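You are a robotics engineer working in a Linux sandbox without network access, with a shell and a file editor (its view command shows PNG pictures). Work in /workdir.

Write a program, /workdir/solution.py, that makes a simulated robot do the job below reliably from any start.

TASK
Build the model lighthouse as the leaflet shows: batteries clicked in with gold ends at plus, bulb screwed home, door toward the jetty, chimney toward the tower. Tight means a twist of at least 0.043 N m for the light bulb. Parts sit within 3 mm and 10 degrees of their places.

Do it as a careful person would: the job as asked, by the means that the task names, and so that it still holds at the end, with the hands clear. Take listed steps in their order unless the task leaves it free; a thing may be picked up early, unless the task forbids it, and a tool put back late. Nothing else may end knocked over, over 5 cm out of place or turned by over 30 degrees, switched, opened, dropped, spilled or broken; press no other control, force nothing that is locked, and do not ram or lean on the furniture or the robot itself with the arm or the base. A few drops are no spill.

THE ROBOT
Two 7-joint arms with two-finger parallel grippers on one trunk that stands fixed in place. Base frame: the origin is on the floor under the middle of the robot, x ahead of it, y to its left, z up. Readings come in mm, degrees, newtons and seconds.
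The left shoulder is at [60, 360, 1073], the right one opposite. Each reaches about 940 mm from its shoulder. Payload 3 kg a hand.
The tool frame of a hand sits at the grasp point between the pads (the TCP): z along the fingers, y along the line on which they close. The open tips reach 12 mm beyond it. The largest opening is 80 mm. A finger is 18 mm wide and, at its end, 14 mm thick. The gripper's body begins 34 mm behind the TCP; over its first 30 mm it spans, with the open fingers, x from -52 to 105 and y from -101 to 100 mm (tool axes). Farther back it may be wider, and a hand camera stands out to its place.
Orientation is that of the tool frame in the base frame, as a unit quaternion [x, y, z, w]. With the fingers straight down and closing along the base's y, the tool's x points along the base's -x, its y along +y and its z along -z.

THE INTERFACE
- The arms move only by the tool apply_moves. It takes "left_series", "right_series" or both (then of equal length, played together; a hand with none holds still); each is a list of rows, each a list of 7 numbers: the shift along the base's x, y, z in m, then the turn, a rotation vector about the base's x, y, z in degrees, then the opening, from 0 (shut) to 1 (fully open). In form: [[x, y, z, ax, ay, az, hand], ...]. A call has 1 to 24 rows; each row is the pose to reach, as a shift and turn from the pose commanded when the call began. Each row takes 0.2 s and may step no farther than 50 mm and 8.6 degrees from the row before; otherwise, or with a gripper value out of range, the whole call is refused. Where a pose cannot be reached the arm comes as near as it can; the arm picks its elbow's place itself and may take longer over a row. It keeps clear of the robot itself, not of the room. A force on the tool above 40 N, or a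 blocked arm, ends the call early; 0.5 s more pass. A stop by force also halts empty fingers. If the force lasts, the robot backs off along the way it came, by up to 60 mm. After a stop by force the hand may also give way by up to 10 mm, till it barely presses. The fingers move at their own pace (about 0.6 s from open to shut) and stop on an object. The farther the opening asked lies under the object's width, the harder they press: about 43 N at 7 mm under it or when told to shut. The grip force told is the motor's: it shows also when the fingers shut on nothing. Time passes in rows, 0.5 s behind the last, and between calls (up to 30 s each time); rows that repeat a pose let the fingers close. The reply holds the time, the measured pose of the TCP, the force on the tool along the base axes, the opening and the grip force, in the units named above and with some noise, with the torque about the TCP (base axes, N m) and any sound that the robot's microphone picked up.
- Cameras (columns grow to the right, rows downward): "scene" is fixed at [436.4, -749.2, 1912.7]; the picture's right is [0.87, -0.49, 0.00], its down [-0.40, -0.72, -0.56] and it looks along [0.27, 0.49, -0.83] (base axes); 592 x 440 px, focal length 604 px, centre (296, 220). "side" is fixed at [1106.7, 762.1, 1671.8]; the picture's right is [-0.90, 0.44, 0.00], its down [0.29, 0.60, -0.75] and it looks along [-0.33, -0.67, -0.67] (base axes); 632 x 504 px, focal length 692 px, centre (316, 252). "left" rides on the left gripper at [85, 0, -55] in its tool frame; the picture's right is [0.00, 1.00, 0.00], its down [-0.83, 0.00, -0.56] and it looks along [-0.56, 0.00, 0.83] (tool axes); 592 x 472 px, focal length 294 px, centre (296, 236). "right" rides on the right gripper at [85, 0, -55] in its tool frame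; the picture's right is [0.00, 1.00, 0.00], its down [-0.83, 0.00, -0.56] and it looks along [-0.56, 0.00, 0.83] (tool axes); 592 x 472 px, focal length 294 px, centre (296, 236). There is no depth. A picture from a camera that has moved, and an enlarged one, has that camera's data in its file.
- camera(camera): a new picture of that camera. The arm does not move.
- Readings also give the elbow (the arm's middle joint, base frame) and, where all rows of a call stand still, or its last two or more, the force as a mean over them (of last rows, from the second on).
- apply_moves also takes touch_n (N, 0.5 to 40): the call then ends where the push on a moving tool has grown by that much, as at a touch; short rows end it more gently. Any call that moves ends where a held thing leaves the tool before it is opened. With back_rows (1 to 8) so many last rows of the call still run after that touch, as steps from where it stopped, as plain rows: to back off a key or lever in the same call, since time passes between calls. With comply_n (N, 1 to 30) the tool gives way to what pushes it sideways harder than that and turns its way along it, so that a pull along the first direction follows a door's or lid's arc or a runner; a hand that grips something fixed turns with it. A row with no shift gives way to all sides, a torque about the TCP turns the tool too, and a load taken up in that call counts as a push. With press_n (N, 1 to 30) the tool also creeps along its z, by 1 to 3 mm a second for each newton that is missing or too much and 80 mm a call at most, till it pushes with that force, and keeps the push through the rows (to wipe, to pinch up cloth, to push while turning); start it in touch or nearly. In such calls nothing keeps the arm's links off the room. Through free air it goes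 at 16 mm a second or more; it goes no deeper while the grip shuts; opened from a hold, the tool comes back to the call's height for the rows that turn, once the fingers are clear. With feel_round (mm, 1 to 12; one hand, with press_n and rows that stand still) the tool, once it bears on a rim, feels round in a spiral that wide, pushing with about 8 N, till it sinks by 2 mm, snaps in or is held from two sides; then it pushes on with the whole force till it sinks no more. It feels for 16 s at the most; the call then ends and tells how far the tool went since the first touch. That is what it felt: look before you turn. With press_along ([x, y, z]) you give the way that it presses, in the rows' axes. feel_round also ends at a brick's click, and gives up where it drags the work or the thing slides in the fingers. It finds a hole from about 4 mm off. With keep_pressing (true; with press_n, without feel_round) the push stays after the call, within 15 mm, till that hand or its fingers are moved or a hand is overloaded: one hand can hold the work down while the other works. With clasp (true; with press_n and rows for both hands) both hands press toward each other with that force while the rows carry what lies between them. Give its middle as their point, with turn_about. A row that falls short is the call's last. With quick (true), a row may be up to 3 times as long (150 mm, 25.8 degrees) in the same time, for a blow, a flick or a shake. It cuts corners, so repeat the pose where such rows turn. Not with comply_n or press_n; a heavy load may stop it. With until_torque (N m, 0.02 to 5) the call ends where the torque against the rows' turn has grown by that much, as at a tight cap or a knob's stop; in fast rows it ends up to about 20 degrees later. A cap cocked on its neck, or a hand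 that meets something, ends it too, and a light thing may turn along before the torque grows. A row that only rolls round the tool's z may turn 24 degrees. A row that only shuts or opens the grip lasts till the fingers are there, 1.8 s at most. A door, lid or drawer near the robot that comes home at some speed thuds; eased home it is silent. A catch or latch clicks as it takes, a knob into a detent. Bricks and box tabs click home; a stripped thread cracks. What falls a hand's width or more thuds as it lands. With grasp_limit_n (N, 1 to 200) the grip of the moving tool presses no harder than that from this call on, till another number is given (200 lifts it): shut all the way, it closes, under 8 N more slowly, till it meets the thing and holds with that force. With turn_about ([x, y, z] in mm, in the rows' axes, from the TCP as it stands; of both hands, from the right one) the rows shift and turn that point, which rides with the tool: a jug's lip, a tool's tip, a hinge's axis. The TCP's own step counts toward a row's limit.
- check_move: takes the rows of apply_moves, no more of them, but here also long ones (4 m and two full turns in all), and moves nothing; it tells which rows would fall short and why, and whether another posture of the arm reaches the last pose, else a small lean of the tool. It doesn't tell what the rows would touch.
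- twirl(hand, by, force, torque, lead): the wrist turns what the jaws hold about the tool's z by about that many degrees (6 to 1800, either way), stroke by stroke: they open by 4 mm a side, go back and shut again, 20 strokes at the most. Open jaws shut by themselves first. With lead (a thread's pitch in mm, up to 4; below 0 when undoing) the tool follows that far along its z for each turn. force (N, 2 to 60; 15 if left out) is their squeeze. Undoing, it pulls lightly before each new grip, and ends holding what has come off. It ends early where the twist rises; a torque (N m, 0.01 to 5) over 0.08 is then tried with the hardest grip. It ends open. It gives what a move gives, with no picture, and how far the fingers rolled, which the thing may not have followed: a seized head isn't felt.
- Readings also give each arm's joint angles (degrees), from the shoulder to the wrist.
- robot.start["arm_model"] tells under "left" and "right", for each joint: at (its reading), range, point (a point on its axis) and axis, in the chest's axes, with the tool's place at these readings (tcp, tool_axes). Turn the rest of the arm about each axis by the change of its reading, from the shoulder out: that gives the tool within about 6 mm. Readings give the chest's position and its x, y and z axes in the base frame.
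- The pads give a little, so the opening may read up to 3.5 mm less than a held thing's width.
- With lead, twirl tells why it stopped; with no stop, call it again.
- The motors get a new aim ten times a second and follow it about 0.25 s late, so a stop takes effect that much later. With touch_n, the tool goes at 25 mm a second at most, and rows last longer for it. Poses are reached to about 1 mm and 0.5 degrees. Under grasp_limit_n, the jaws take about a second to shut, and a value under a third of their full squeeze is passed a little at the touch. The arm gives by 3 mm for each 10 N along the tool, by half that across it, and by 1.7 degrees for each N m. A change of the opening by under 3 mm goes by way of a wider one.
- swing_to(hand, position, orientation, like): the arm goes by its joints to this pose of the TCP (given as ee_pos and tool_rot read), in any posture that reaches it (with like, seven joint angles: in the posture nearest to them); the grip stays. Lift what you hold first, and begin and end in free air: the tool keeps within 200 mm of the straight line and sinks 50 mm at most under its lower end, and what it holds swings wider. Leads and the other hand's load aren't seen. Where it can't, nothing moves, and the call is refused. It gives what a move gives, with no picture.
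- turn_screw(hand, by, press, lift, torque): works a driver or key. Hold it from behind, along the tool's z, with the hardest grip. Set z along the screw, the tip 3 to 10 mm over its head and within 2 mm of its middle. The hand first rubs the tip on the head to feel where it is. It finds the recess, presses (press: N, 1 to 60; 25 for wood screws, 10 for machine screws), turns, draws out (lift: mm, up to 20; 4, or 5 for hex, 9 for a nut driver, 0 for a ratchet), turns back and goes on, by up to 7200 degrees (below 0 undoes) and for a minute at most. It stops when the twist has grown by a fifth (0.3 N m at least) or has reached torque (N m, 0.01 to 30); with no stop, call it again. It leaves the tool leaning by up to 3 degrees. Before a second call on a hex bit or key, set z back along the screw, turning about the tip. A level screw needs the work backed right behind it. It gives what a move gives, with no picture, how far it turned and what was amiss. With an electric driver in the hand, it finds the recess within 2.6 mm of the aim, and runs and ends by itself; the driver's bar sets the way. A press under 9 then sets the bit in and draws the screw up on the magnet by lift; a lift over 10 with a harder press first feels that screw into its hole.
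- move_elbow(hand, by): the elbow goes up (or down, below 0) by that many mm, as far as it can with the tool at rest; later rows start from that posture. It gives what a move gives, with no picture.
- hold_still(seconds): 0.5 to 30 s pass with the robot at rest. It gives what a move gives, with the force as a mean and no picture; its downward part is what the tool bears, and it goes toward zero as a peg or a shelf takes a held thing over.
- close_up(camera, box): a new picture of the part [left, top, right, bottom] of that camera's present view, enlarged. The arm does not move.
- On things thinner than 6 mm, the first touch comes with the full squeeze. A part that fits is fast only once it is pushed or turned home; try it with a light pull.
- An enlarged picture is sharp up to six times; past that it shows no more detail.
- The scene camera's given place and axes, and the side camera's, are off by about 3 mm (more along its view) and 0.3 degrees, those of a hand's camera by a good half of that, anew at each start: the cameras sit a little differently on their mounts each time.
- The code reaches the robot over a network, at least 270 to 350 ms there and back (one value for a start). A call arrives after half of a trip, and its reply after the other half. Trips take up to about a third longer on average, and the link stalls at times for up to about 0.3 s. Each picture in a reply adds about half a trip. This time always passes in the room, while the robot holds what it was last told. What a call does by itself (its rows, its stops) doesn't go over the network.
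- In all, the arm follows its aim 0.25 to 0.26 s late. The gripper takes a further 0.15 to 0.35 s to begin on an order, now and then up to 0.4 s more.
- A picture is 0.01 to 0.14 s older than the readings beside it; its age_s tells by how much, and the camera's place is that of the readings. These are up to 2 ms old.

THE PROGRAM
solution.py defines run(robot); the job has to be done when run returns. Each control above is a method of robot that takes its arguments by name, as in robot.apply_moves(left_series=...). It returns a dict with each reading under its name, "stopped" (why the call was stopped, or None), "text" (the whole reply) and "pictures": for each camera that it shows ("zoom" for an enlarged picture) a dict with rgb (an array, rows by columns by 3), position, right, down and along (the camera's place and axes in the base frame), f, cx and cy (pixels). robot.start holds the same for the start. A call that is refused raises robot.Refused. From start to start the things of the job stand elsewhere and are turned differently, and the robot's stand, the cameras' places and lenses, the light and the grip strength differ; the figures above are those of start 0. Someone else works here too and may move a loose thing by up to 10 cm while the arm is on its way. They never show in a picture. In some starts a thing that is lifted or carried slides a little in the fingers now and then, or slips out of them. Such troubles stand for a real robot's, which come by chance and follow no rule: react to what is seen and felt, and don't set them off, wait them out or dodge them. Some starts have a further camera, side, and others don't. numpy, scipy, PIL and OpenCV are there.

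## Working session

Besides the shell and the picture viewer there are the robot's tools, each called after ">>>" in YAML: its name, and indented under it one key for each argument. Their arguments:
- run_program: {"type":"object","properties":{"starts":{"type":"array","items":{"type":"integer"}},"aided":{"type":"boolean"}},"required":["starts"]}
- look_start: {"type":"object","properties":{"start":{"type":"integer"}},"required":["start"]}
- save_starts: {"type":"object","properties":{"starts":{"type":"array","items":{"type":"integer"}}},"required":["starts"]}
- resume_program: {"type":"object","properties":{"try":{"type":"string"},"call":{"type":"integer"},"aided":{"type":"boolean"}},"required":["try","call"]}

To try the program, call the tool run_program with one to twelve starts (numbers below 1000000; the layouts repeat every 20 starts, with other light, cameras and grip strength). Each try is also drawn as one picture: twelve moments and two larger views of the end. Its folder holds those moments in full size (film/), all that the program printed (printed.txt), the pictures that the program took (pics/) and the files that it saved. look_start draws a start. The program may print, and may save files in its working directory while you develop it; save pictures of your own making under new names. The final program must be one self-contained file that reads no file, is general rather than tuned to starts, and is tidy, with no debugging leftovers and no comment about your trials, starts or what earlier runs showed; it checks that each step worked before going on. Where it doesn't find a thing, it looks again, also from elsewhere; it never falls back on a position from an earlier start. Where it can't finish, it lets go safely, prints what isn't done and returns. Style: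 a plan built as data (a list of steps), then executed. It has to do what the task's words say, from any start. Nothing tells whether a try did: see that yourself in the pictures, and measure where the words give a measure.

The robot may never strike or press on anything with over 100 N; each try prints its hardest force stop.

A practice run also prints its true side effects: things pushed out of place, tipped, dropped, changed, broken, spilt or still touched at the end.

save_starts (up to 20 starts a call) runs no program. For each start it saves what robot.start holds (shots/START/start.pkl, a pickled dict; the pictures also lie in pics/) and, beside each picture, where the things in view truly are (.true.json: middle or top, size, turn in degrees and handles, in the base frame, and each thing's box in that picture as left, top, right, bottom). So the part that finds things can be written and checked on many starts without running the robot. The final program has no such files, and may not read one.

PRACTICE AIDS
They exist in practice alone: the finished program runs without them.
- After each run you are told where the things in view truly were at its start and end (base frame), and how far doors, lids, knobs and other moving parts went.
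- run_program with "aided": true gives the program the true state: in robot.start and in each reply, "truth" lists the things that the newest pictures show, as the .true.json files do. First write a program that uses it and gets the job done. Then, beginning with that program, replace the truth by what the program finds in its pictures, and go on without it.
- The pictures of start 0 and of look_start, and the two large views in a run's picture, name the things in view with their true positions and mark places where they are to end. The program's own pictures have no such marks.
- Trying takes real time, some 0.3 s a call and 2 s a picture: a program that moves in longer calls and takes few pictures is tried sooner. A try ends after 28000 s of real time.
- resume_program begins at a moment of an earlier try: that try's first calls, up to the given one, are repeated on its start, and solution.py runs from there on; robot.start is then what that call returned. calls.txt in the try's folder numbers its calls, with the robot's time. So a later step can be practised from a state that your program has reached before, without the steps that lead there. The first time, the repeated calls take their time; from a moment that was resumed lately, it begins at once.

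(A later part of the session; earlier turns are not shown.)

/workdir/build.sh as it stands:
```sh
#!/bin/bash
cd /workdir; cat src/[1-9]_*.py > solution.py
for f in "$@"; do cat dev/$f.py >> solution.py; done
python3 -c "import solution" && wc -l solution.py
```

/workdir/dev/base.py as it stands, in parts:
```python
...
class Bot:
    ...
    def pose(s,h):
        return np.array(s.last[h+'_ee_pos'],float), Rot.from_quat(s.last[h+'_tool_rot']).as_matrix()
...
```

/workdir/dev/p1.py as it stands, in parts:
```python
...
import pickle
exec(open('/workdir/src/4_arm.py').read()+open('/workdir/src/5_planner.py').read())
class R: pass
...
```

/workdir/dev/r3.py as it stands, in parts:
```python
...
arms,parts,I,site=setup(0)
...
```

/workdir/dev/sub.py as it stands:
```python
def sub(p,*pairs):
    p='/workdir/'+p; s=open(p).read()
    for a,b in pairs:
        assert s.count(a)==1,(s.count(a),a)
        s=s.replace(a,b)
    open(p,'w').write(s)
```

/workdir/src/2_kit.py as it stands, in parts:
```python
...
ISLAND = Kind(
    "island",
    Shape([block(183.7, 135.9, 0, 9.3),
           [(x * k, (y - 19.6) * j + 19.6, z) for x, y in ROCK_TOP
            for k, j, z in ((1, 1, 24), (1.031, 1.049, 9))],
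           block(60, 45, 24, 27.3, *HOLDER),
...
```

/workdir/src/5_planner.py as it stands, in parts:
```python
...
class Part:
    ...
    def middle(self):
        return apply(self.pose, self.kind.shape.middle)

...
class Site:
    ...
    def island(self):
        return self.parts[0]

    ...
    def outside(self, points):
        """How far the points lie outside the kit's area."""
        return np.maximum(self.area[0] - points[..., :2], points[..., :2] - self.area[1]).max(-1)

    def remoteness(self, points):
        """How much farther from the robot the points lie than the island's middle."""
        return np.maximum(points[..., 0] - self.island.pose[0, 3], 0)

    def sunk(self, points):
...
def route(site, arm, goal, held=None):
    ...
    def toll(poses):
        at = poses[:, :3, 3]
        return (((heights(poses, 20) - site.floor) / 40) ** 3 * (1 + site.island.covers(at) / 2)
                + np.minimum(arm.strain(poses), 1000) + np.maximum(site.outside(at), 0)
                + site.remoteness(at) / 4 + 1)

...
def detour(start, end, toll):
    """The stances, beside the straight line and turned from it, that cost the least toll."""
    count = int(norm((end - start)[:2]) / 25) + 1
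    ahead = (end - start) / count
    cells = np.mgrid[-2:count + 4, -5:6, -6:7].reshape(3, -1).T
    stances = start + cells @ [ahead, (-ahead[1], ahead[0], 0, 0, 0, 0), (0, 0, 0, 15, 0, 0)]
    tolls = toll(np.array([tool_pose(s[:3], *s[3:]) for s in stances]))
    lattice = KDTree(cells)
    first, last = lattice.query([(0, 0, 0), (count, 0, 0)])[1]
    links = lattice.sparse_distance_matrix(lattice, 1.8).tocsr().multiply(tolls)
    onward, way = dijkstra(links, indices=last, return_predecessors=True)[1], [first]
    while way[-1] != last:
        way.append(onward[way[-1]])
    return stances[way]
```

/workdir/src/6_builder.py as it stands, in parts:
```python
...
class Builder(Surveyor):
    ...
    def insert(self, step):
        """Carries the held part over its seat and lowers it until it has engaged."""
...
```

```bash
cd /workdir; sed -n 1,330p src/6_*.py
```

```text
# ---------------------------------------------------------------- finding things

ABSENT = 0.3        # the share of a part's edges under which it is taken to be gone
SURE = 0.55         # the same, from which a fit is believed
GOOD = 0.72         # the same, from which no better fit is looked for
CERTAIN = 0.82      # the same, from which a lost part isn't looked for elsewhere
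VIEWPOINTS = [(700, 200, 1040), (715, 110, 1000), (680, 350, 1000), (560, 200, 1040)]
TABLE_HEIGHTS = (750, 720, 780, 690, 810)
LEVELS = (0, 9, 24)     # of the board, the island's water and its rock

# How far a pose may be off: shifts along x, y, z, and turns about them.
ON_THE_LEVEL = (4, 4, 0, 0, 0, 6)
ANYHOW = (4, 4, 5, 7, 7, 6)
IN_HAND = (2.5, 0.4, 3.5, 1, 4, 1)
SLID = (7, 0.4, 7, 1, 7, 1)
SEATED = (1, 1, 2.5, 2, 2, 2)


def refine(view, kind, guess, spread, axes=np.eye(4)):
    """Refines a part's pose. Its turn is the more doubtful, the smaller it is."""
    turning = max(1, 40 / kind.shape.radius) if kind.alike(guess) else 0
    return locate(view, kind.shape, guess, np.multiply(spread, [1, 1, 1, 1, 1, turning]), axes)


def refine_widely(view, kind, guess, spread):
    """Refines a pose within the spread, or beyond it where that fits clearly better."""
    pose, agreement = refine(view, kind, guess, spread)
    if agreement < GOOD:
        other, better = refine(view, kind, guess, ANYHOW)
        if better > agreement + 0.12 and norm(other[:3, 3] - guess[:3, 3]) < 25:
            return other, better
    return pose, agreement


def triangulate(views, kind, guess):
    """Refines a part's pose in several pictures at once. Gives it and the edges' agreement."""
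    def place(view, x):
        return inv(view.pose) @ guess @ frame(x[:3], x[3:])

    sights = [(view, kind.shape, partial(place, view)) for view in views]
    spread = np.array([4, 4, 4, 4, 4, 8 if kind.symmetry else 1e-3])
    numbers, agreement = max((fit(sights, spread, 0 * spread, reaches) for reaches in (NEAR, FAR)),
                             key=lambda result: result[1])
    return guess @ frame(numbers[:3], numbers[3:]), agreement


def best_of(view, kind, fits):
    """Of the fits, the one whose edges and colours agree best, upright in doubt; and how well."""
    rated = [(pose, agreement * view.colouring(kind, pose)
              * min(1, view.exposure(kind.shape, pose) / 0.8)) for pose, agreement in fits]
    return max(rated, key=lambda result: result[1] + 0.05 * result[0][2, 2])


class Surveyor:
    """Moves the hands about the work place and keeps track of what lies where."""

    def __init__(self, robot, needed):
        self.arms = [Arm(robot, side) for side in ("right", "left")]
        self.needed = Counter(needed)
        self.site = None
        self.held = None        # the grasp, while a hand holds a part
        self.shunned = []       # (arm, tool pose) of this step's picks that failed

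    def move(self, arm, goal):
        waypoints = route(self.site, arm, goal, self.held) if self.site else [goal]
        arm.go(*waypoints, stride=20 if self.held else 40)

    def park(self, arm):
        if not arm.resting:
            self.move(arm, arm.rest)
        if arm.twist > 20:
            arm.untwist()

    def travel(self, arm, goal):
        """Brings a hand to a pose, with the other one out of the way."""
        for other in self.arms:
            if other is not arm or arm.twist > 55 and not self.held:
                self.park(other)
        self.move(arm, goal)

    def viewpoints(self):
        """Brings the hands in turn over the table; gives each with its picture."""
        for (x, y, z), arm in itertools.product(VIEWPOINTS, self.arms):
            self.travel(arm, tool_pose((x, y * arm.sign, z), -180 * arm.sign, tilt=20))
            built = self.site.built_in() if self.site else []
            yield arm, arm.view(screens=[(part.kind.shape, part.pose) for part in built])

    def face(self, arm, target, yaw, lean):
        """Points a hand at a target, leaning away from its shoulder and turned by yaw."""
        pose = (spin(heading(target - arm.shoulder)) @ frame(turn=(0, -lean, 0))
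                @ spin(arm.sign * yaw) @ FINGERS_DOWN)
        self.travel(arm, frame(target - 190 * pose[:3, 2]) @ pose)

    def close_up(self, arm, kind, pose, without=None, margin=12):
        middle, radius = apply(pose, kind.shape.middle), kind.shape.radius + margin
        return arm.view(middle, radius, self.site.screens(arm.eye, middle, radius, without))

    def look(self, arm, part, guess, spread):
        """Updates a part's pose from a close-up, and tells how well edges and colours agree.

        Forgets the part if it isn't near the guess, or is there the wrong way round.
        """
        view = self.close_up(arm, part.kind, guess, without=part)
        pose, agreement = refine_widely(view, part.kind, guess, spread)
        colouring, if_reversed = (view.colouring(part.kind, pose @ turn) for turn in spins(2))
        if agreement * (0.7 + 0.3 * colouring) < SURE or if_reversed > colouring + 0.3:
            self.site.forget(part)
            raise Trouble("it isn't where it should be")
        part.pose = pose
        return agreement * colouring

    def find_island(self):
        for arm, view in self.viewpoints():
            for height in TABLE_HEIGHTS:
                for _, guess in view.spot(ISLAND, frame((0, 0, height)), None, 1):
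                    close = arm.view(apply(guess, (0, 0, 42)), 130)
                    pose, agreement = refine(close, ISLAND, guess, (5, 5, 8, 0, 0, 3))
                    if agreement > 0.48:
                        self.site = Site([Part(ISLAND, pose, built_in=True)])
                        return
        raise Trouble("the island is nowhere to be seen")

    def calibrate(self):
        """Finds how the hands' cameras sit, and the island, by viewing that from several sides."""
        island, sights = self.site.island.pose, []
        target = apply(island, (0, 0, 42))

        def moved(x):
            return island @ frame(x[:3], (0, 0, x[3]))

        def correction(x, arm):
            return frame(*x[4:].reshape(2, 2, 3)[self.arms.index(arm)])

        def place(arm, view, x):
            return inv(view.pose @ correction(x, arm)) @ moved(x)

        for arm in self.arms[::-1]:
            for yaw, lean in ((-180, 35), (-180, 12), (-90, 12), (0, 12), (80, 12)):
                self.face(arm, target, yaw, lean)
                view = arm.view(target, 105)
                sights.append((view, ISLAND.shape, partial(place, arm, view)))
        spread = np.array([10, 10, 10, 3] + 2 * [2, 2, 2, 0.4, 0.4, 0.4])
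        numbers, agreement = fit(sights, spread, 0 * spread, FAR)
        if agreement < 0.5:
            raise Trouble("the hands' views of the island don't agree")
        self.site.island.pose = moved(numbers)
        for arm in self.arms:
            arm.lens = arm.lens @ correction(numbers, arm)

    def follow_island(self, arm):
        """Takes up a shift of the island, if the hand has a good sight of it."""
        island = self.site.island
        view = self.close_up(arm, ISLAND, island.pose, without=island)
        pose, agreement = refine(view, ISLAND, island.pose, (2, 2, 0, 0, 0, 1))
        if agreement >= SURE:
            self.site.move_island(pose)

    def missing(self, kind):
        return self.needed[kind] - sum(part.kind is kind for part in self.site.parts)

    def guesses(self, view, kind, fallen, count):
        """Where a picture may show a part: as laid out, or fallen anyhow. The best come first."""
        ways = itertools.product(kind.attitudes(), LEVELS) if fallen else [(kind.ready(), 0)]
        found = [guess for attitude, level in ways
                 for guess in view.spot(kind, raised(attitude, self.site.floor + level),
                                        partial(self.site.vacant, level), count)]
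        return [pose for _, pose in sorted(found, key=lambda guess: -guess[0])]

    def identify(self, arm, kind, guess, fallen):
        """The part of that kind that a close-up shows near the guess, and how surely."""
        view = self.close_up(arm, kind, guess, margin=25 if fallen else 12)
        guesses = [guess, guess @ spin(180)] if kind.symmetry == 1 else [guess]
        if fallen:
            guesses += self.guesses(view, kind, fallen, 1)[:6]
        pose, quality = best_of(
            view, kind, [refine_widely(view, kind, guess, ON_THE_LEVEL) for guess in guesses])
        if fallen and 0.25 < quality < GOOD:
            pose, quality = best_of(view, kind, [
                refine(view, kind, leant, ANYHOW) for leant in leant_poses(kind, pose)])
        part = Part(kind, pose)
        return part, quality * (part.cloud[:, 2].min() > self.site.floor - 12)

    def admit(self, part):
        if self.missing(part.kind) and all(norm(part.middle - other.middle) > 10
                                           for other in self.site.parts):
            self.site.parts.append(part)

    def scan(self, arm, view, kind, fallen, wary):
        """Looks closely where a picture may show missing parts. Gives the finds left in doubt."""
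        tried, doubtful = [], []
        for guess in self.guesses(view, kind, fallen, 2) if self.missing(kind) else []:
            middle = Part(kind, guess).middle
            if self.missing(kind) and len(tried) < 3 and all(norm(middle - m) > 30 for m in tried):
                tried.append(middle)
                part, quality = self.identify(arm, kind, guess, wary)
                failures = sum(norm(tool[:3, 3] - part.middle) < 25 for _, tool in self.shunned)
                if quality >= (CERTAIN + 0.1 * failures if wary else SURE):
                    self.admit(part)
                elif quality >= SURE:
                    doubtful.append((part, quality - 0.1 * failures))
        return doubtful

    def survey(self, lost=None):
        """Finds the loose parts anew, going from viewpoint to viewpoint while any is missing."""
        self.site.parts, doubtful = self.site.built_in(), []
        for number, (arm, view) in enumerate(self.viewpoints()):
            for kind in sorted(KINDS, key=lambda kind: kind is lost):
                doubtful += self.scan(arm, view, kind, fallen=False, wary=kind is lost)
            for kind in KINDS if number else []:
                doubtful += self.scan(arm, view, kind, fallen=True, wary=True)
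            for part, _ in sorted(doubtful, key=lambda find: -find[1]) if number > 2 else []:
                self.admit(part)
            if not any(map(self.missing, KINDS)) or number > 2 and lost and not self.missing(lost):
                return

    def measure(self, parts):
        """Views built-in parts from several sides. Gives pose and agreement of those in sight."""
        views = {part: [] for part in parts}
        for arm, (yaw, lean) in itertools.product(self.arms[::-1], ((-180, 30), (0, 22))):
            self.face(arm, apply(self.site.island.pose, (0, 0, 105)), yaw, lean)
            for part in parts:
                with suppress(Trouble):
                    view = self.close_up(arm, part.kind, part.pose, without=part)
                    if view.exposure(part.kind.shape, part.pose) > 0.25:
                        views[part].append(view)
        return {part: triangulate(seen, part.kind, part.pose)
                for part, seen in views.items() if seen}

    def prepare(self):
        self.find_island()
        self.calibrate()
        self.survey()
        self.site.mark_area()


def leant_poses(kind, pose):
    """The pose, and that part propped up on one side or another."""
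    middle = apply(pose, kind.shape.middle)
    return [pose] + [frame(middle + 4 * UP, apply(spin(side), (18, 0, 0))) @ frame(-middle) @ pose
                     for side in range(0, 360, 60)]


# ---------------------------------------------------------------- building

ATTEMPTS = 10       # at each step
ROUNDS = 3          # of building, and of mending what the inspection finds
HOVER = 60


@dataclass(frozen=True)
class Step:
    """A part, its seat in the island's frame, and how it is made fast there."""
    kind: Kind
    seat: tuple
    entry: float        # how high over the seat it begins to engage
    fall: float = 0     # how high over the seat it may be let go
    fasten: str = ""

    def stands_on(self, other):
        upper, lower = (Part(step.kind, frame(step.seat)) for step in (self, other))
        return upper.middle[2] > lower.middle[2] and lower.covers(upper.middle[None])[0]


class Builder(Surveyor):
    """Carries out the steps of a plan."""

    def __init__(self, robot, plan):
        super().__init__(robot, [step.kind for step in plan])
        self.seating = None     # the last grasp by which this step's part went to its seat
        self.built = {}         # the part of each step that is done

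    def planner(self, part, site=None):
        return Planner(site or self.site, self.arms, part, self.shunned)

    def grip(self, grasp):
        """Comes down over the part, makes sure that it is between the fingers, and grips it."""
        arm, part = grasp.arm, grasp.part
        arm.opening = grasp.opening
        self.shunned.append((arm, grasp.tool(grasp.pick)))
        self.travel(arm, grasp.tool(grasp.pick, HOVER))
        self.look(arm, part, grasp.pick, ON_THE_LEVEL)
        grasp.pick, tool = part.pose, grasp.tool(part.pose)
        arm.settle(raised(tool, part.cloud[:, 2].max() + 4 - lowest(tool, fingertips(arm.opening))))
        arm.go(tool, stride=5, touch_n=4)
        self.look(arm, part, grasp.pick, ON_THE_LEVEL)
        if arm.pose[2, 3] - tool[2, 3] > 2.5:
            raise Trouble("the fingers met something on their way down")
        if norm(part.middle - apply(grasp.pick, part.kind.shape.middle)) > 3.5:
            raise Trouble("it has shifted")
        arm.set_opening(0, grasp_limit_n=part.kind.squeeze)
        if arm.width > grasp.grip.width + 1.5:
            arm.set_opening(arm.width + LETTING_GO)
            arm.lift(1.5)
            arm.set_opening(0)
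        if not grasp.grip.fits(arm.width):
            self.site.forget(part)
            raise Trouble(f"the fingers shut to {arm.width:.0f} mm, not {grasp.grip.width:.0f} mm")
        self.shunned.pop()
        centring = (arm.pose[:3, 3] - tool[:3, 3]) @ tool[:3, 1] * tool[:3, 1]
        grasp.hold, self.held = inv(arm.pose) @ frame(centring) @ grasp.pick, grasp

    def check_hold(self):
        """Measures how the part sits in the fingers."""
        grasp, arm, part = self.held, self.held.arm, self.held.part
        expected, axes = arm.pose @ grasp.hold, spin(arm.stance(arm.pose)[3])
        if not grasp.grip.fits(arm.width):
            raise Trouble("it has slipped out of the fingers")
        view = self.close_up(arm, part.kind, expected, without=part)
        pose, agreement = refine(view, part.kind, expected, IN_HAND, axes)
        if agreement < SURE:
            swung = [arm.pose @ frame(turn=(0, k * 15, 0)) @ grasp.hold for k in range(-6, 7)]
            pose, agreement = max((refine(view, part.kind, guess, SLID, axes) for guess in swung),
                                  key=lambda result: result[1])
        if agreement >= SURE:
            grasp.hold, part.pose = inv(arm.pose) @ pose, pose
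        if agreement < SURE or norm(turn_between(expected, pose)) > 8:
            raise Trouble("it doesn't sit in the fingers as it was taken")

    def let_go(self):
        grasp, self.held = self.held, None
        grasp.part.pose = grasp.arm.pose @ grasp.hold
        grasp.arm.set_opening(grasp.grip.width + LETTING_GO)
        grasp.arm.lift(HOVER - 15)

    def set_down(self, move, checking=True):
        """Carries the held part to its place on the board, lowers it there and lets it go."""
        self.held, arm = move, move.arm
        self.travel(arm, move.tool(move.place, 20))
        if checking and abs(move.grip.aside) < 1:
            self.check_hold()
```

```bash
cd /workdir; sed -n 331,600p src/6_*.py; cat dev/hook.py dev/drop.py dev/dA.py dev/knock.py dev/r3.py
```

```text
        arm.go(move.tool(move.place, -2), stride=3, touch_n=4)
        self.let_go()
        self.look(arm, move.part, move.rest, ON_THE_LEVEL)

    def insert(self, step):
        """Carries the held part over its seat and lowers it until it has engaged."""
        grasp, arm = self.held, self.held.arm
        within, above = inv(self.site.island.pose) @ grasp.place, step.entry + 12 + SWAY
        self.travel(arm, grasp.tool(grasp.place, above))
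        for shift in ((0, 0), (0, 0), (1, 0), (-1, 0), (0, 1), (0, -1)):
            self.check_hold()
            goal = frame((*shift, 0)) @ grasp.tool(self.site.island.pose @ within)
            arm.settle(raised(goal, max(step.entry, grasp.rise) + 4))
            arm.go(raised(goal, grasp.rise or -1), stride=2.5, touch_n=6, comply_n=1.5)
            if arm.pose[2, 3] - goal[2, 3] < max(step.entry - 2.5, grasp.rise + 1.5):
                return
            arm.go(raised(goal, above), stride=10)
            grasp.part.pose = arm.pose @ grasp.hold
            self.follow_island(arm)
        raise Trouble("it doesn't go into its seat")

    def free_hands(self):
        """Lays down what is held, and raises the hands clear of the kit."""
        if self.held and self.held.arm.holds(self.held.grip):
            with suppress(Trouble):
                self.set_down(self.planner(self.held.part).put_down(self.held), checking=False)
        if self.held:
            self.site.forget(self.held.part)
            self.held = None
        for arm in self.arms:
            if arm.opening == 0:
                arm.set_opening(arm.width + LETTING_GO)
            if not arm.resting:
                arm.lift(30)

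    def seat(self, step):
        return self.site.island.pose @ frame(step.seat)

    def is_in(self, step, part, play=2):
        """Whether the part is in its seat, or at most by play above it."""
        off, symmetry = inv(self.seat(step)) @ part.pose, part.kind.symmetry
        twist = abs(wrap(heading(off[:, 0]) * symmetry)) / max(symmetry, 1)
        slack, cloud = 1 if play <= 2 else 2, part.kind.shape.cloud
        return (norm(off[:2, 3]) < 2.2 * slack and -2 < off[2, 3] < play
                and max(tilt_of(off), twist) < 7 * slack
                and (apply(off, cloud) - cloud)[:, 2].max() < 1.4 * play)

    def making_room(self, step, part):
        """A move that takes away a neighbour which keeps the hands from the part, or None."""
        others = [other for other in self.site.parts if other is not part and not other.built_in]
        for other in sorted(others, key=lambda other: norm(other.middle - part.middle))[:4]:
            move = self.planner(other).move_aside()
            if move and self.planner(part, self.site.without(other)).next_move(
                    self.seat(step), step.fall):
                return move

    def sweep_out(self, part):
        """Sweeps a part toward more room, if a fingertip can get at it. It has to be found anew."""
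        if sweep := self.planner(part).sweep_out():
            arm, arm.opening = sweep.arm, sweep.opening
            self.travel(arm, raised(sweep.start, HOVER))
            arm.settle(raised(sweep.start, 30))
            arm.go(sweep.start, stride=4, touch_n=3)
            arm.go(frame(sweep.shift) @ arm.pose, stride=5, touch_n=8)
            arm.lift(HOVER)
        self.site.forget(part)

    def bring(self, step):
        """Takes a part of the step's kind to its seat, by way of handier places if need be."""
        for _ in range(5):
            parts = self.site.loose(step.kind)
            move = (cheapest(self.planner(part).next_move(self.seat(step), step.fall)
                             for part in parts) or self.making_room(step, parts[0]))
            if not move:
                self.sweep_out(parts[0])
                break
            self.grip(move)
            if move.rest is None:
                self.seating = move
                self.insert(step)
                return move.part
            self.set_down(move)
        raise Trouble("no hand can take it from where it lies to its seat")

    def click_in(self, step, part):
        """Lets the battery go over its clips and presses it home with the shut fingertips."""
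        arm = self.seating.arm
        home = min((self.seat(step) @ tool_pose((0, 0, BATTERY.shape.high[2] + 12), yaw)
                    for yaw in (0, 180)), key=lambda pose: norm(turn_between(arm.pose, pose)))
        if self.held:
            self.let_go()
            self.look(arm, part, raised(self.seat(step), 3), SEATED)
            if not self.is_in(step, part, play=7):
                raise Trouble("it doesn't lie on its clips")
        else:
            self.travel(arm, raised(home, HOVER))
        arm.opening = 0
        arm.settle(raised(home, 12))
        for force in (10, 14, 14):
            arm.go(raised(home, -8), stride=2, touch_n=force)
            if "snap" in arm.reply["text"]:
                break
        height = arm.pose[2, 3] - home[2, 3]
        arm.lift(HOVER - 15)
        if not -4 < height < 1.2:
            self.site.forget(part)
            raise Trouble("it doesn't click into its clips")

    def screw_in(self, step, part):
        """Turns the bulb, gripped along its axis, until it is tight."""
        if self.held and (norm(self.held.hold[:2, 3]) > 2.5 or tilt_of(self.held.hold) < 173):
            self.let_go()
            self.look(self.seating.arm, part, part.pose, SEATED)
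        if not self.held:
            part.pose = frame((*self.seat(step)[:2, 3], part.pose[2, 3]))
            planner = self.planner(part)
            self.seating = planner.search(planner.grasps(plain_holds), [], self.seat(step), 0)
            if not self.seating:
                raise Trouble("no hand can grip it from above")
            self.grip(self.seating)
        arm, self.held = self.seating.arm, None
        part.pose = self.seat(step)
        if not any(arm.twirl(by=1440, force=10, torque=0.075, lead=1.8) for _ in range(4)):
            raise Trouble("it doesn't get tight")
        arm.lift(HOVER - 15)

    def find_again(self, step, attempt):
        """Looks for the step's part: in its seat if it got that far, else all over the table."""
        if self.seating and self.missing(step.kind):
            arm, part = self.seating.arm, Part(step.kind, self.seat(step))
            self.travel(arm, self.seating.tool(self.seating.place, self.seating.rise + HOVER))
            with suppress(Trouble):
                if self.look(arm, part, raised(part.pose, 3), SEATED) >= SURE:
                    self.admit(part)
        seated = any(self.is_in(step, part, 7) for part in self.site.loose(step.kind))
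        if self.missing(step.kind) or attempt % 3 == 0 and not seated:
            self.survey(step.kind)
        if not self.site.loose(step.kind):
            raise Trouble("it is nowhere to be seen")

    def try_step(self, step):
        play = 7 if step.fasten else 2
        part = next((part for part in self.site.loose(step.kind)
                     if self.seating and self.is_in(step, part, play)), None) or self.bring(step)
        if step.fasten:
            getattr(self, step.fasten)(step, part)
        elif self.held:
            self.let_go()
        self.look(self.seating.arm, part, self.seat(step), SEATED)
        if not self.is_in(step, part):
            raise Trouble("it doesn't sit right in its seat")
        part.pose, part.built_in, self.built[step] = self.seat(step), True, part

    def build(self, step):
        self.seating, self.shunned = None, []
        for attempt in range(1, ATTEMPTS + 1):
            try:
                if attempt > 1:
                    self.free_hands()
                self.find_again(step, attempt)
                self.try_step(step)
                return
            except Trouble as trouble:
                print(f"{step.kind.name}, attempt {attempt}: {trouble}")
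        raise Trouble(f"gave up on the {step.kind.name}")

    def inspect(self):
        """The steps to be done again: their parts have left their seats, or stand on such."""
        fast = [step for step in self.built if step.fasten]
        steps = [step for step in self.built
                 if step not in fast and not any(other.stands_on(step) for other in fast)]
        found, again = self.measure([self.site.island, *map(self.built.get, steps)]), []
        pose, agreement = found.get(self.site.island, (None, 0))
        if agreement >= SURE:
            self.site.move_island(pose)
        for step in steps:
            pose, agreement = found.get(self.built[step], (self.seat(step), 1))
            if agreement < ABSENT:
                print(f"{step.kind.name}: it isn't in its seat any more")
                self.site.forget(self.built.pop(step))
            elif agreement >= SURE and not self.is_in(step, Part(step.kind, pose)):
                print(f"{step.kind.name}: it has shifted in its seat")
                self.built[step].pose = pose
            elif not any(map(step.stands_on, again)):
                continue
            again.append(step)
        return again

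    def dismantle(self, steps):
        """Takes these steps' parts off the model, from the top down, and lays them on the board."""
        for part in [self.built.pop(step) for step in reversed(steps) if step in self.built]:
            part.built_in = False
            try:
                if move := self.planner(part).move_aside():
                    self.grip(move)
                    self.set_down(move)
            except Trouble as trouble:
                print(f"{part.kind.name}, taking it off: {trouble}")
                self.free_hands()

    def withdraw(self):
        self.free_hands()
        for arm in self.arms:
            self.park(arm)


# ---------------------------------------------------------------- the plan

PLAN = [
    *(Step(BATTERY, (HOLDER[0], y, 27.2), entry=12, fall=17, fasten="click_in")
      for y in reversed(BAYS)),
    Step(JETTY, (35, -49, 9), entry=11),
    Step(COTTAGE, (*HOLDER, 24), entry=15),
    Step(ROOF, (*HOLDER, 50), entry=6),
    Step(CHIMNEY, (24, 20, 80), entry=10),
    *(Step(kind, (*POST, 24 + 24 * k), entry=130 - 24 * k, fall=80)
      for k, kind in enumerate(DRUMS)),
    Step(GALLERY, (*POST, 144), entry=10, fall=4),
    Step(BULB, (*POST, 145.8), entry=10, fasten="screw_in"),
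    Step(LANTERN, (*POST, 151.3), entry=25),
    Step(DOME, (*POST, 178.6), entry=7),
]


def run(robot):
    builder, to_do = Builder(robot, PLAN), list(PLAN)
    try:
        builder.prepare()
        for _ in range(ROUNDS):
            builder.dismantle(to_do)
            while to_do:
                builder.build(to_do[0])
                to_do.pop(0)
            to_do = builder.inspect()
            if not to_do:
                break
    except (Trouble, robot.Refused) as trouble:
        print(f"Stopped: {trouble}")
    with suppress(Trouble, robot.Refused):
        builder.withdraw()
    if to_do:
        print("Not done: " + ", ".join(step.kind.name for step in to_do))
    else:
        print("The lighthouse is built.")


# ======== development logging
import time as _time, pickle as _pickle, traceback as _tb, builtins as _bi
np.set_printoptions(precision=1, suppress=True, linewidth=200)
_L=open('log.txt','w'); _N=[0]; _T=[0.0]; _CALL=[0]
def _log(*a): _bi.print('%.0f/%d'%(_T[0],_CALL[0]),*a,file=_L,flush=True)
def print(*a): _log('PRINT',*a); _bi.print('%.0fs'%_T[0],*a)
_locate=locate
def locate(view,shape,guess,spread,axes=np.eye(4),*a,**k):
    kind=[x for x in KINDS+[ISLAND] if x.shape is shape][0]
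    t=_time.process_time(); pose,q=_locate(view,shape,guess,spread,axes,*a,**k); _N[0]+=1
    im=np.ascontiguousarray(view.image[:,:,::-1]).astype(np.uint8)
    try:
        for u in view.outline(kind.shape,inv(view.pose)@pose)[1]: cv2.circle(im,tuple(np.round(u*16).astype(int).tolist()),14,(255,0,255),-1,cv2.LINE_AA,4)
    except Trouble: pass
    cv2.putText(im,'%d %s %.2f'%(_N[0],kind.name,q),(3,20),0,0.7,(0,255,255),2)
    cv2.imwrite('o%03d.jpg'%_N[0],im)
    import sys; f=sys._getframe(2)
    while f.f_code.co_name in('refine_widely','look','<listcomp>','<genexpr>','refine'): f=f.f_back
    who=f.f_code.co_name
    R=axes[:3,:3].T
    _log('  LOC',_N[0],who,kind.name,'q%.2f c%.2f'%(q,view.colouring(kind,pose)),pose[:3,3],'d',R@(apply(pose,kind.shape.middle)-apply(guess,kind.shape.middle)),R@turn_between(guess,pose),'%.1fs'%(_time.process_time()-t))
    return pose,q
_note=Arm.note
def _n(self,reply):
    _note(self,reply); _T[0]=reply['time_s']
    ex=[l[:150] for l in reply['text'].split('\n') if l.strip() and not l.startswith(('left_','right_','chest','time_s','left joints a','right joints a'))]
    import sys; f=sys._getframe(1); names=[]
    while f and len(names)<4: names.append(f.f_code.co_name); f=f.f_back
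    _log('    mv',self.side[0],'<'.join(n for n in names if n not in('play','go')),self.stance(self.pose),'F',reply[self.side+'_contact_force'],'w',self.width,'J',[round(j) for j in reply[self.side+'_joint angles']],*ex)
Arm.note=_n
_grip=Builder.grip
def _c(self,g):
    _log('PLAN',g.part.kind.name,g.arm.side,g.grip.width,'cost %.1f rise %.1f'%(g.cost,g.rise),g.arm.stance(g.pick@inv(g.hold)),g.arm.stance(g.place@inv(g.hold)),'seat' if g.rest is None else 'relay'); return _grip(self,g)
Builder.grip=_c
_cal=Builder.calibrate
def _k(self):
    _cal(self); P=self.site.island.pose; _log('CAL',P[:3,3],'%.2f'%heading(P[:,0]),[arm.lens[:3,3] for arm in self.arms])
Builder.calibrate=_k
_view=Arm.view; _V=[]
def _v(self,around=None,radius=0,screens=()):
    v=_view(self,around,radius,screens); _V.append((_N[0]+1,self.side,v.pose,v.f,v.centre,self.pose,self.width)); return v
Arm.view=_v
_run=run
_TR={}
class _Spy:
    def __init__(s,r): s._r=r; s.start=r.start; s.Refused=r.Refused; s.n=0
    def __getattr__(s,name):
        def f(**k):
            r=getattr(s._r,name)(**k); s.n+=1; _CALL[0]=s.n
            for t in r.get('truth') or []:
                key=t['name']+('' if t['name']!='battery' else str(t['centre']))
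                val=(t.get('centre'),t.get('yaw'),t.get('tilt'))
                if 'pictures' in r and r['pictures'] and _TR.get(key)!=val: _TR[key]=val; _log('  TRUE',t['name'],*val)
            return r
        return f
def run(robot):
    try: _run(_Spy(robot))
    except Exception: _log(_tb.format_exc()); raise
    finally: _pickle.dump(_V,open('views.pkl','wb')); _log('cpu %.0f'%_time.process_time())
_tri=triangulate
def triangulate(views,kind,guess):
    pose,q=_tri(views,kind,guess); off=inv(guess)@pose; ims=[]
    for view in views:
        im=np.ascontiguousarray(view.image[:,:,::-1]).astype(np.uint8)
        with suppress(Trouble):
            for u in view.outline(kind.shape,inv(view.pose)@pose)[1]: cv2.circle(im,tuple(np.round(u*16).astype(int).tolist()),14,(255,0,255),-1,cv2.LINE_AA,4)
        ims.append(cv2.resize(im,(400,320)))
    _N[0]+=1; cv2.imwrite('o%03d.jpg'%_N[0],np.hstack(ims))
    _log('  TRI',_N[0],kind.name,len(views),'q%.2f'%q,pose[:3,3],'d',off[:3,3],turn_between(np.eye(4),off))
    return pose,q


# ======== development: drops injected on purpose, to practise the recovery
_DROP={}; _RNG=[None]
_ins=Builder.insert
def _insert(self,step):
    k=PLAN.index(step)
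    if _RNG[0] is None:
        seed=int(abs(self.arms[0].robot.start['left_ee_pos'][0])*10+abs(self.arms[0].robot.start['right_ee_pos'][1])*1000)+DROP_SEED
        _RNG[0]=r=np.random.default_rng(seed)
        for j in r.choice(DROP_FROM,DROP_N,replace=False): _DROP[int(j)]=r.uniform(0.15,1)
        _log('DROPS',_DROP)
    if k in _DROP:
        g=self.held; arm=g.arm; f=_DROP.pop(k)
        way=route(self.site,arm,g.tool(g.place,step.entry+12+SWAY),g)
        poses=path_through(arm.stance(np.array([arm.pose,*way])),20); n=max(2,int(f*len(poses)))
        arm.play(poses[:n]); arm.opening=min(80,g.grip.width+10); arm.play((poses[n:]+poses[-1:]*4)[:4]); arm.set_opening(0)
        _log('DROPPED',g.part.kind.name,(arm.pose@g.hold)[:3,3])
        raise Trouble('dropped on purpose')
    _ins(self,step)
Builder.insert=_insert
DROP_SEED=1; DROP_FROM=[12,13,14]; DROP_N=2


# ======== development: knocks a built-in part on purpose, to practise the inspection
_insp=Builder.inspect; _K=[0]
def _inspect(self):
    if not _K[0]:
        _K[0]=1; arm=self.arms[0]; I=self.site.island.pose
        mode=int(abs(arm.robot.start['left_ee_pos'][0])*10+KNOCK_SEED)%3; _log('KNOCK',mode)
        def T(x,y,z,yaw): return I@tool_pose((x,y,z),yaw)
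        arm.opening=0
        if mode==0: a,b=T(95,20,84,180),T(70,20,84,180)      # roof from its far end
        if mode==1: a,b=T(50,20,112,180),T(30,20,112,180)    # chimney
        if mode==2: a,b=T(35,-85,28,90),T(35,-62,31,90)      # jetty
        self.travel(arm,raised(a,60)); arm.go(a,stride=10); arm.go(b,stride=8,touch_n=5); arm.go(raised(b,40),stride=10); arm.set_opening(80)
    return _insp(self)
Builder.inspect=_inspect
KNOCK_SEED=0
from p2 import *
import cv2
arms,parts,I,site=setup(0)
tiles=[]
for n,step in zip(ORDER,PLAN):
    seat=I@frame(step.seat); im=np.full((330,660,3),255,np.uint8)
    px=lambda p:(int(220-p[1]),int(920-p[0]))
    for p in site.cloud(): cv2.circle(im,px(p),0,(120,120,120))
    for k in range(4):
        g=Planner(site,arms,parts[n]).next_move(seat,step.fall)
        g.arm.pose=g.tool(g.pick); g.arm.width=g.grip.width; t=time.process_time()
        R=np.array(route(site,g.arm,g.tool(g.place,20 if g.rest is not None else step.entry+22),g))
        print(n,desc(g),'%.1fs'%(time.process_time()-t),len(R))
        for a,b in zip(R@g.hold,(R@g.hold)[1:]):
            h=min(1,(b[2,3]-748)/170); cv2.line(im,px(a[:3,3]),px(b[:3,3]),(255*(1-h),0,255*h),3)
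        if g.rest is None: break
        parts[n].pose=g.rest
    parts[n].pose=seat; parts[n].built_in=True; cv2.putText(im,n,(5,20),0,0.7,(0,0,0),2); tiles.append(cv2.resize(im,None,fx=.75,fy=.75,interpolation=cv2.INTER_AREA))
cv2.imwrite('/workdir/v/a.png',np.vstack([np.hstack(tiles[i:i+3]) for i in range(0,15,3)]))
```

```bash
cd /workdir; cp -r src backup/src_v3d; cat dev/sub.py; python3 - <<'E'
import sys; sys.path.insert(0,'dev')
from sub import sub
sub('src/5_planner.py',
('''        """How much farther from the robot the points lie than the island's middle."""
        return np.maximum(points[..., 0] - self.island.pose[0, 3], 0)
''','''        """How deep the points lie in the strip behind the island's middle, hard to get at."""
        x, y = (points[..., :2] - self.island.pose[:2, 3]).T
        return np.maximum(np.minimum(x, ISLAND.shape.radius + 30 - abs(y)), 0)
'''),
('''np.maximum(site.outside(at), 0)
                + site.remoteness(at) / 4 + 1)''','''np.maximum(site.outside(at) + 25, 0)
                + site.remoteness(at) / 3 + 1)'''),
('np.mgrid[-2:count + 4, -5:6, -6:7]','np.mgrid[-1:count + 3, -4:5, -6:7]'))
E
./build.sh; cd dev; OMP_NUM_THREADS=1 timeout 550 python3 r3.py
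```

```text
def sub(p,*pairs):
    p='/workdir/'+p; s=open(p).read()
    for a,b in pairs:
        assert s.count(a)==1,(s.count(a),a)
        s=s.replace(a,b)
    open(p,'w').write(s)
1758 solution.py
bat1 r w14/4 c22.0 y90>90 t-0>-0 ro0>0 r0 to [690.  11.] tilt 0>0 0.0s 4
bat1 r w14/2 c4.0 y90>90 t-0>-0 ro0>0 r14 seat 3.8s 25
bat2 l w50/4 c16.5 y-180>-180 t15>15 ro-0>-0 r0 to [690.  69.] tilt 0>0 2.0s 8
bat2 r w14/2 c6.7 y90>90 t-0>-0 ro0>0 r17 seat 4.5s 45
jetty r w74/3 c4.0 y0>0 t-0>-0 ro0>0 r0 seat 2.7s 14
cottage r w56/14 c4.0 y90>90 t-0>-0 ro0>0 r0 seat 2.9s 16
roof r w58/8 c4.0 y90>90 t-0>-0 ro0>0 r0 seat 3.0s 14
chimney r w14/9 c1.0 y90>90 t-0>-0 ro0>0 r0 seat 3.5s 20
d1 l w56/11 c8.1 y-190>-180 t28>28 ro0>0 r76 seat 5.0s 22
d2 l w51/11 c5.8 y-60>-50 t-22>-22 ro0>0 r54 seat 3.0s 12
d3 l w46/11 c3.6 y-140>-190 t22>22 ro0>0 r30 seat 5.1s 26
d4 l w41/11 c2.4 y-110>-190 t22>22 ro0>0 r6 seat 4.6s 21
d5 l w36/11 c2.1 y-80>-190 t22>22 ro0>0 r0 seat 5.7s 28
gallery l w6/8 c18.4 y-210>-110 t33>33 ro0>0 r0 to [771.  132.1] tilt 0>0 3.0s 16
gallery l w54/3 c2.1 y-120>-190 t22>22 ro0>0 r0 seat 4.9s 24
bulb r w18/15 c6.4 y-60>70 t-0>-0 ro0>0 r0 seat 6.7s 38
lantern r w38/15 c2.3 y130>130 t15>15 ro0>0 r0 seat 9.1s 36
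dome r w44/6 c2.8 y50>160 t8>8 ro0>0 r0 seat 8.4s 30
```

View /workdir/v/a.png

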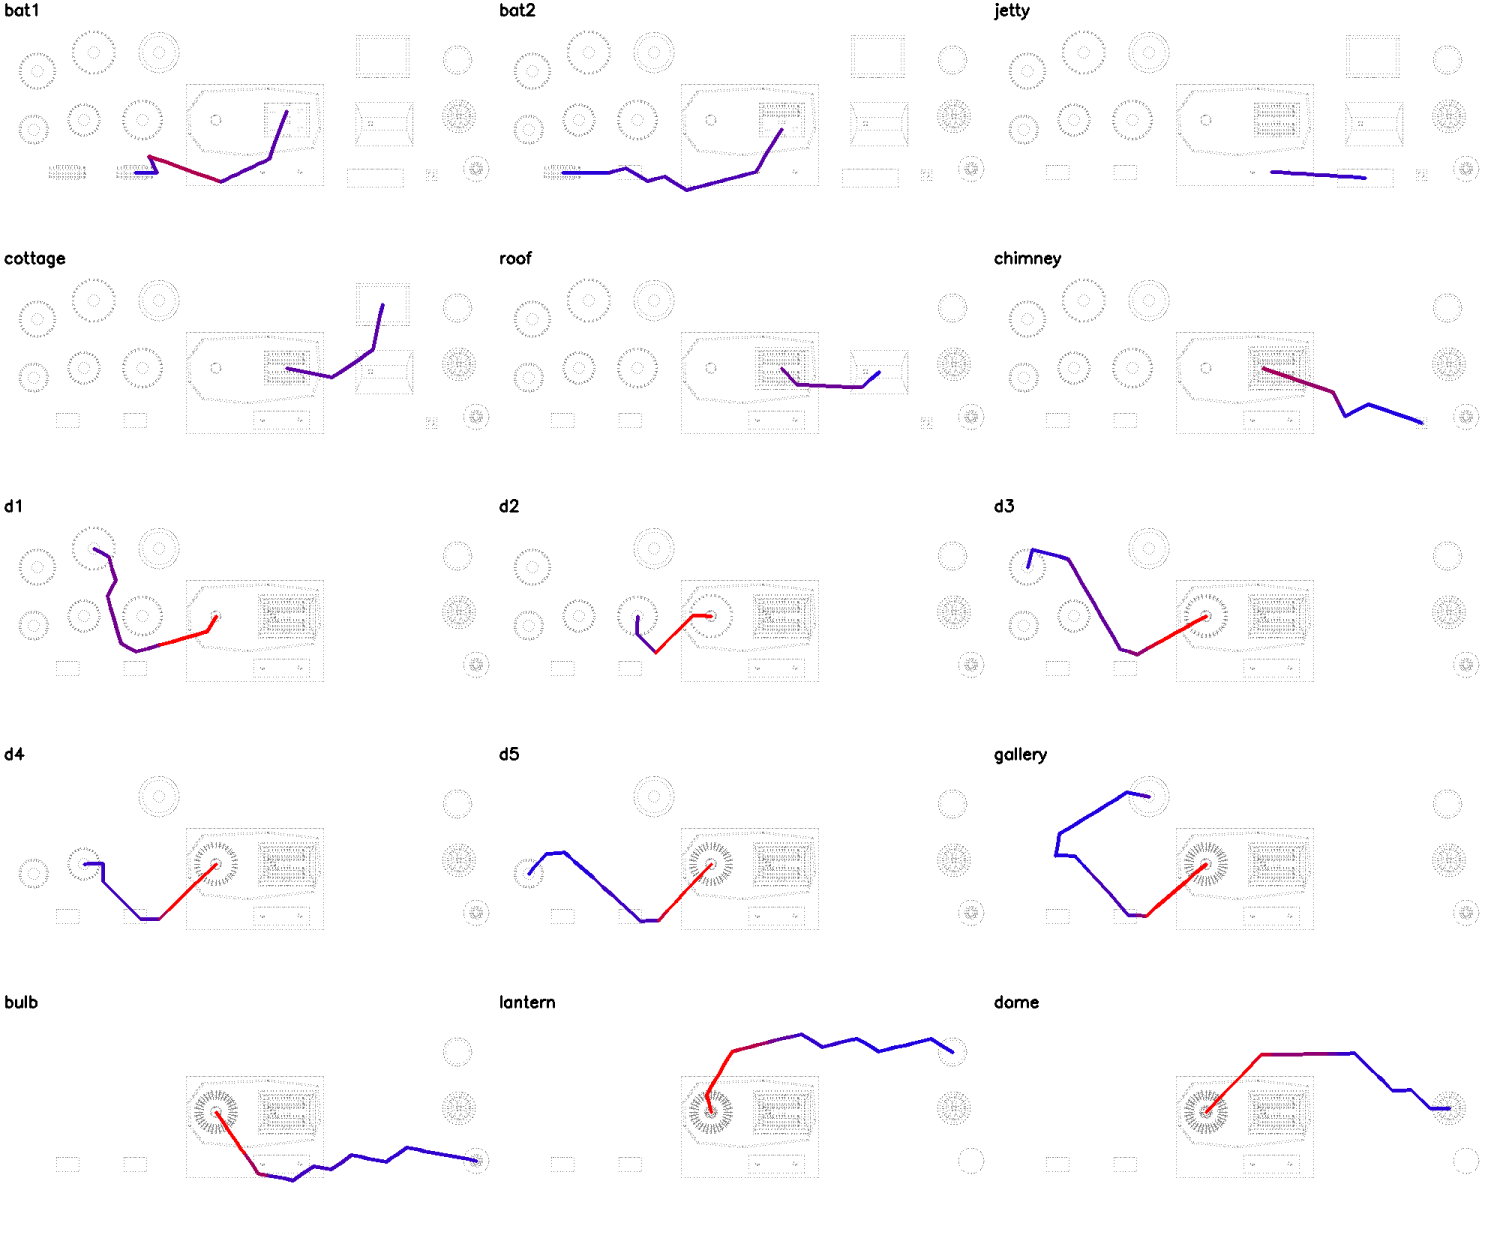

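```bash
cd /workdir; python3 - <<'E'
import sys; sys.path.insert(0,'dev')
from sub import sub
sub('src/5_planner.py',
('''np.maximum(site.outside(at) + 25, 0)
                + site.remoteness(at) / 3 + 1)''','''np.maximum(site.outside(at) + 10, 0)
                + site.remoteness(at) / 2 + 1)'''),
('np.mgrid[-1:count + 3, -4:5, -6:7]','np.mgrid[-1:count + 3, -5:6, -6:7]'))
E
./build.sh; cd dev; OMP_NUM_THREADS=1 timeout 550 python3 r3.py | tail -4
```

```text
1758 solution.py
gallery l w54/3 c2.1 y-120>-190 t22>22 ro0>0 r0 seat 7.6s 24
bulb r w18/15 c6.4 y-60>70 t-0>-0 ro0>0 r0 seat 10.4s 38
lantern r w38/15 c2.3 y130>130 t15>15 ro0>0 r0 seat 11.9s 42
dome r w44/6 c2.8 y50>160 t8>8 ro0>0 r0 seat 11.8s 32
```

View /workdir/v/a.png

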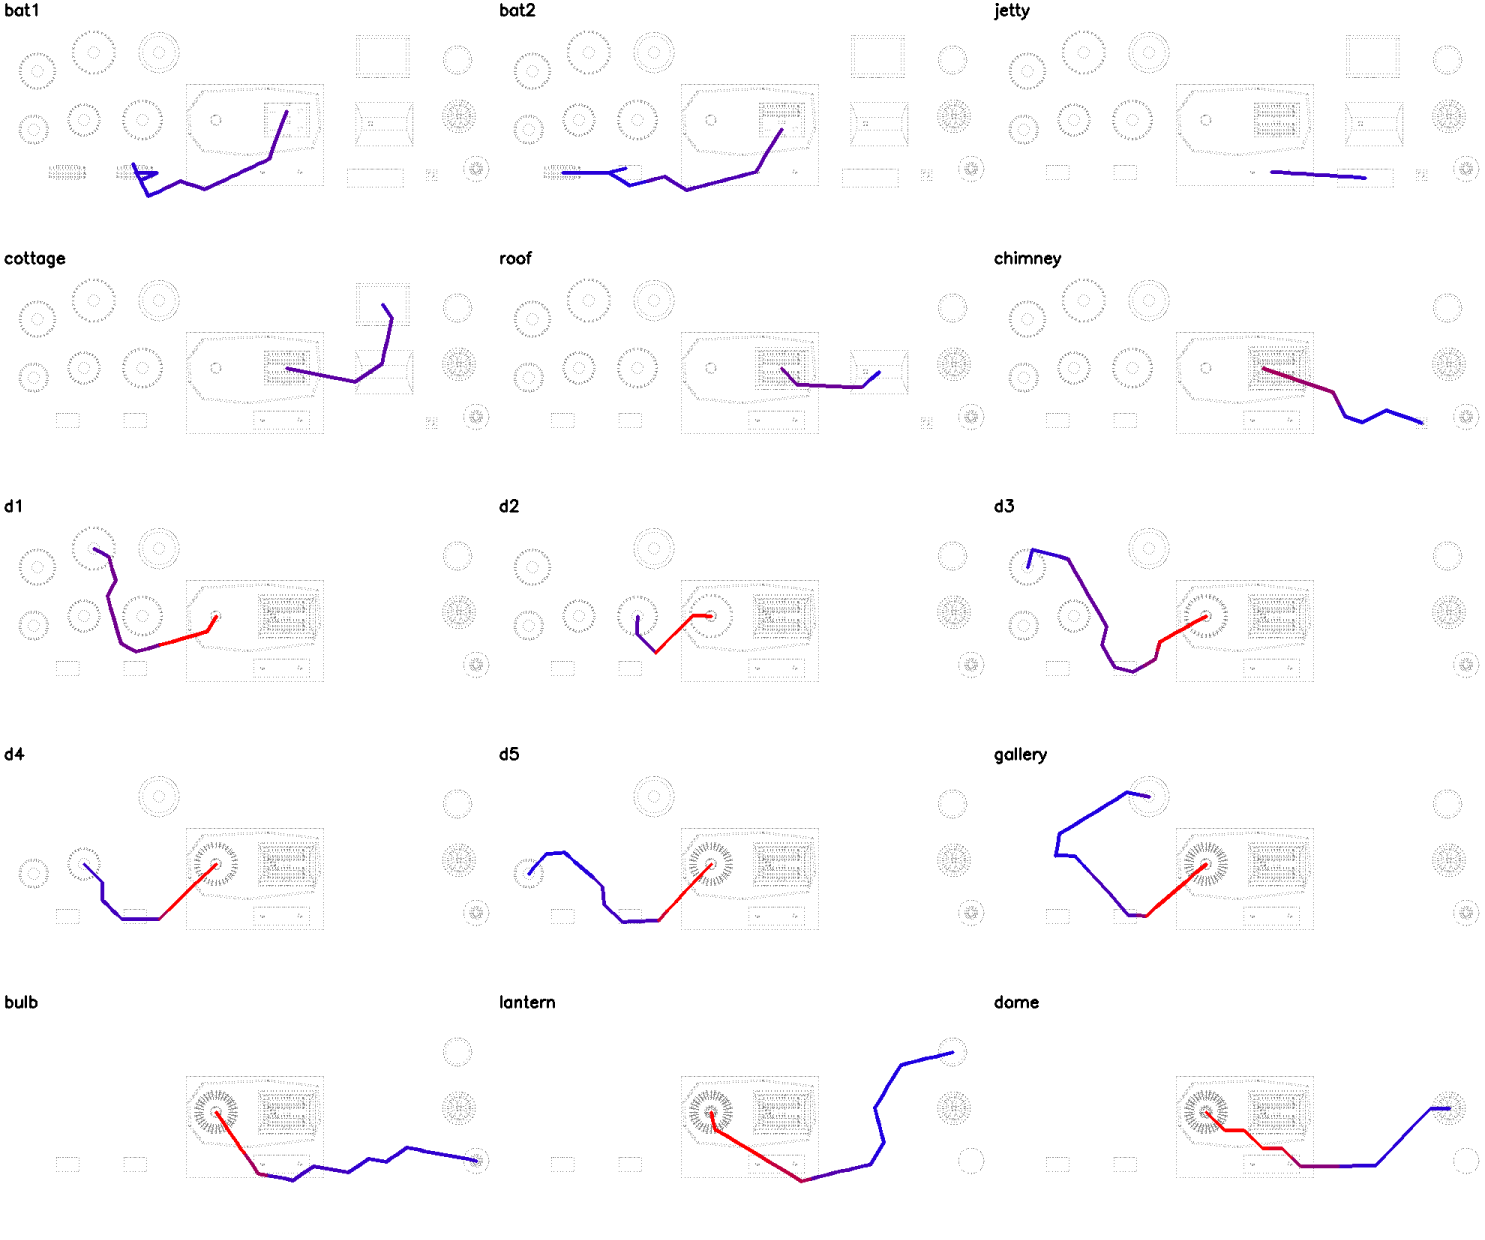

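```bash
cd /workdir; sed -i 's/+KNOCK_SEED)%3;/+KNOCK_SEED)%2+1;/' dev/knock.py; echo 'DROP_SEED=2; DROP_FROM=[12,13,14]; DROP_N=1' > dev/dA.py; ./build.sh hook drop dA knock
```

```text
1869 solution.py
```

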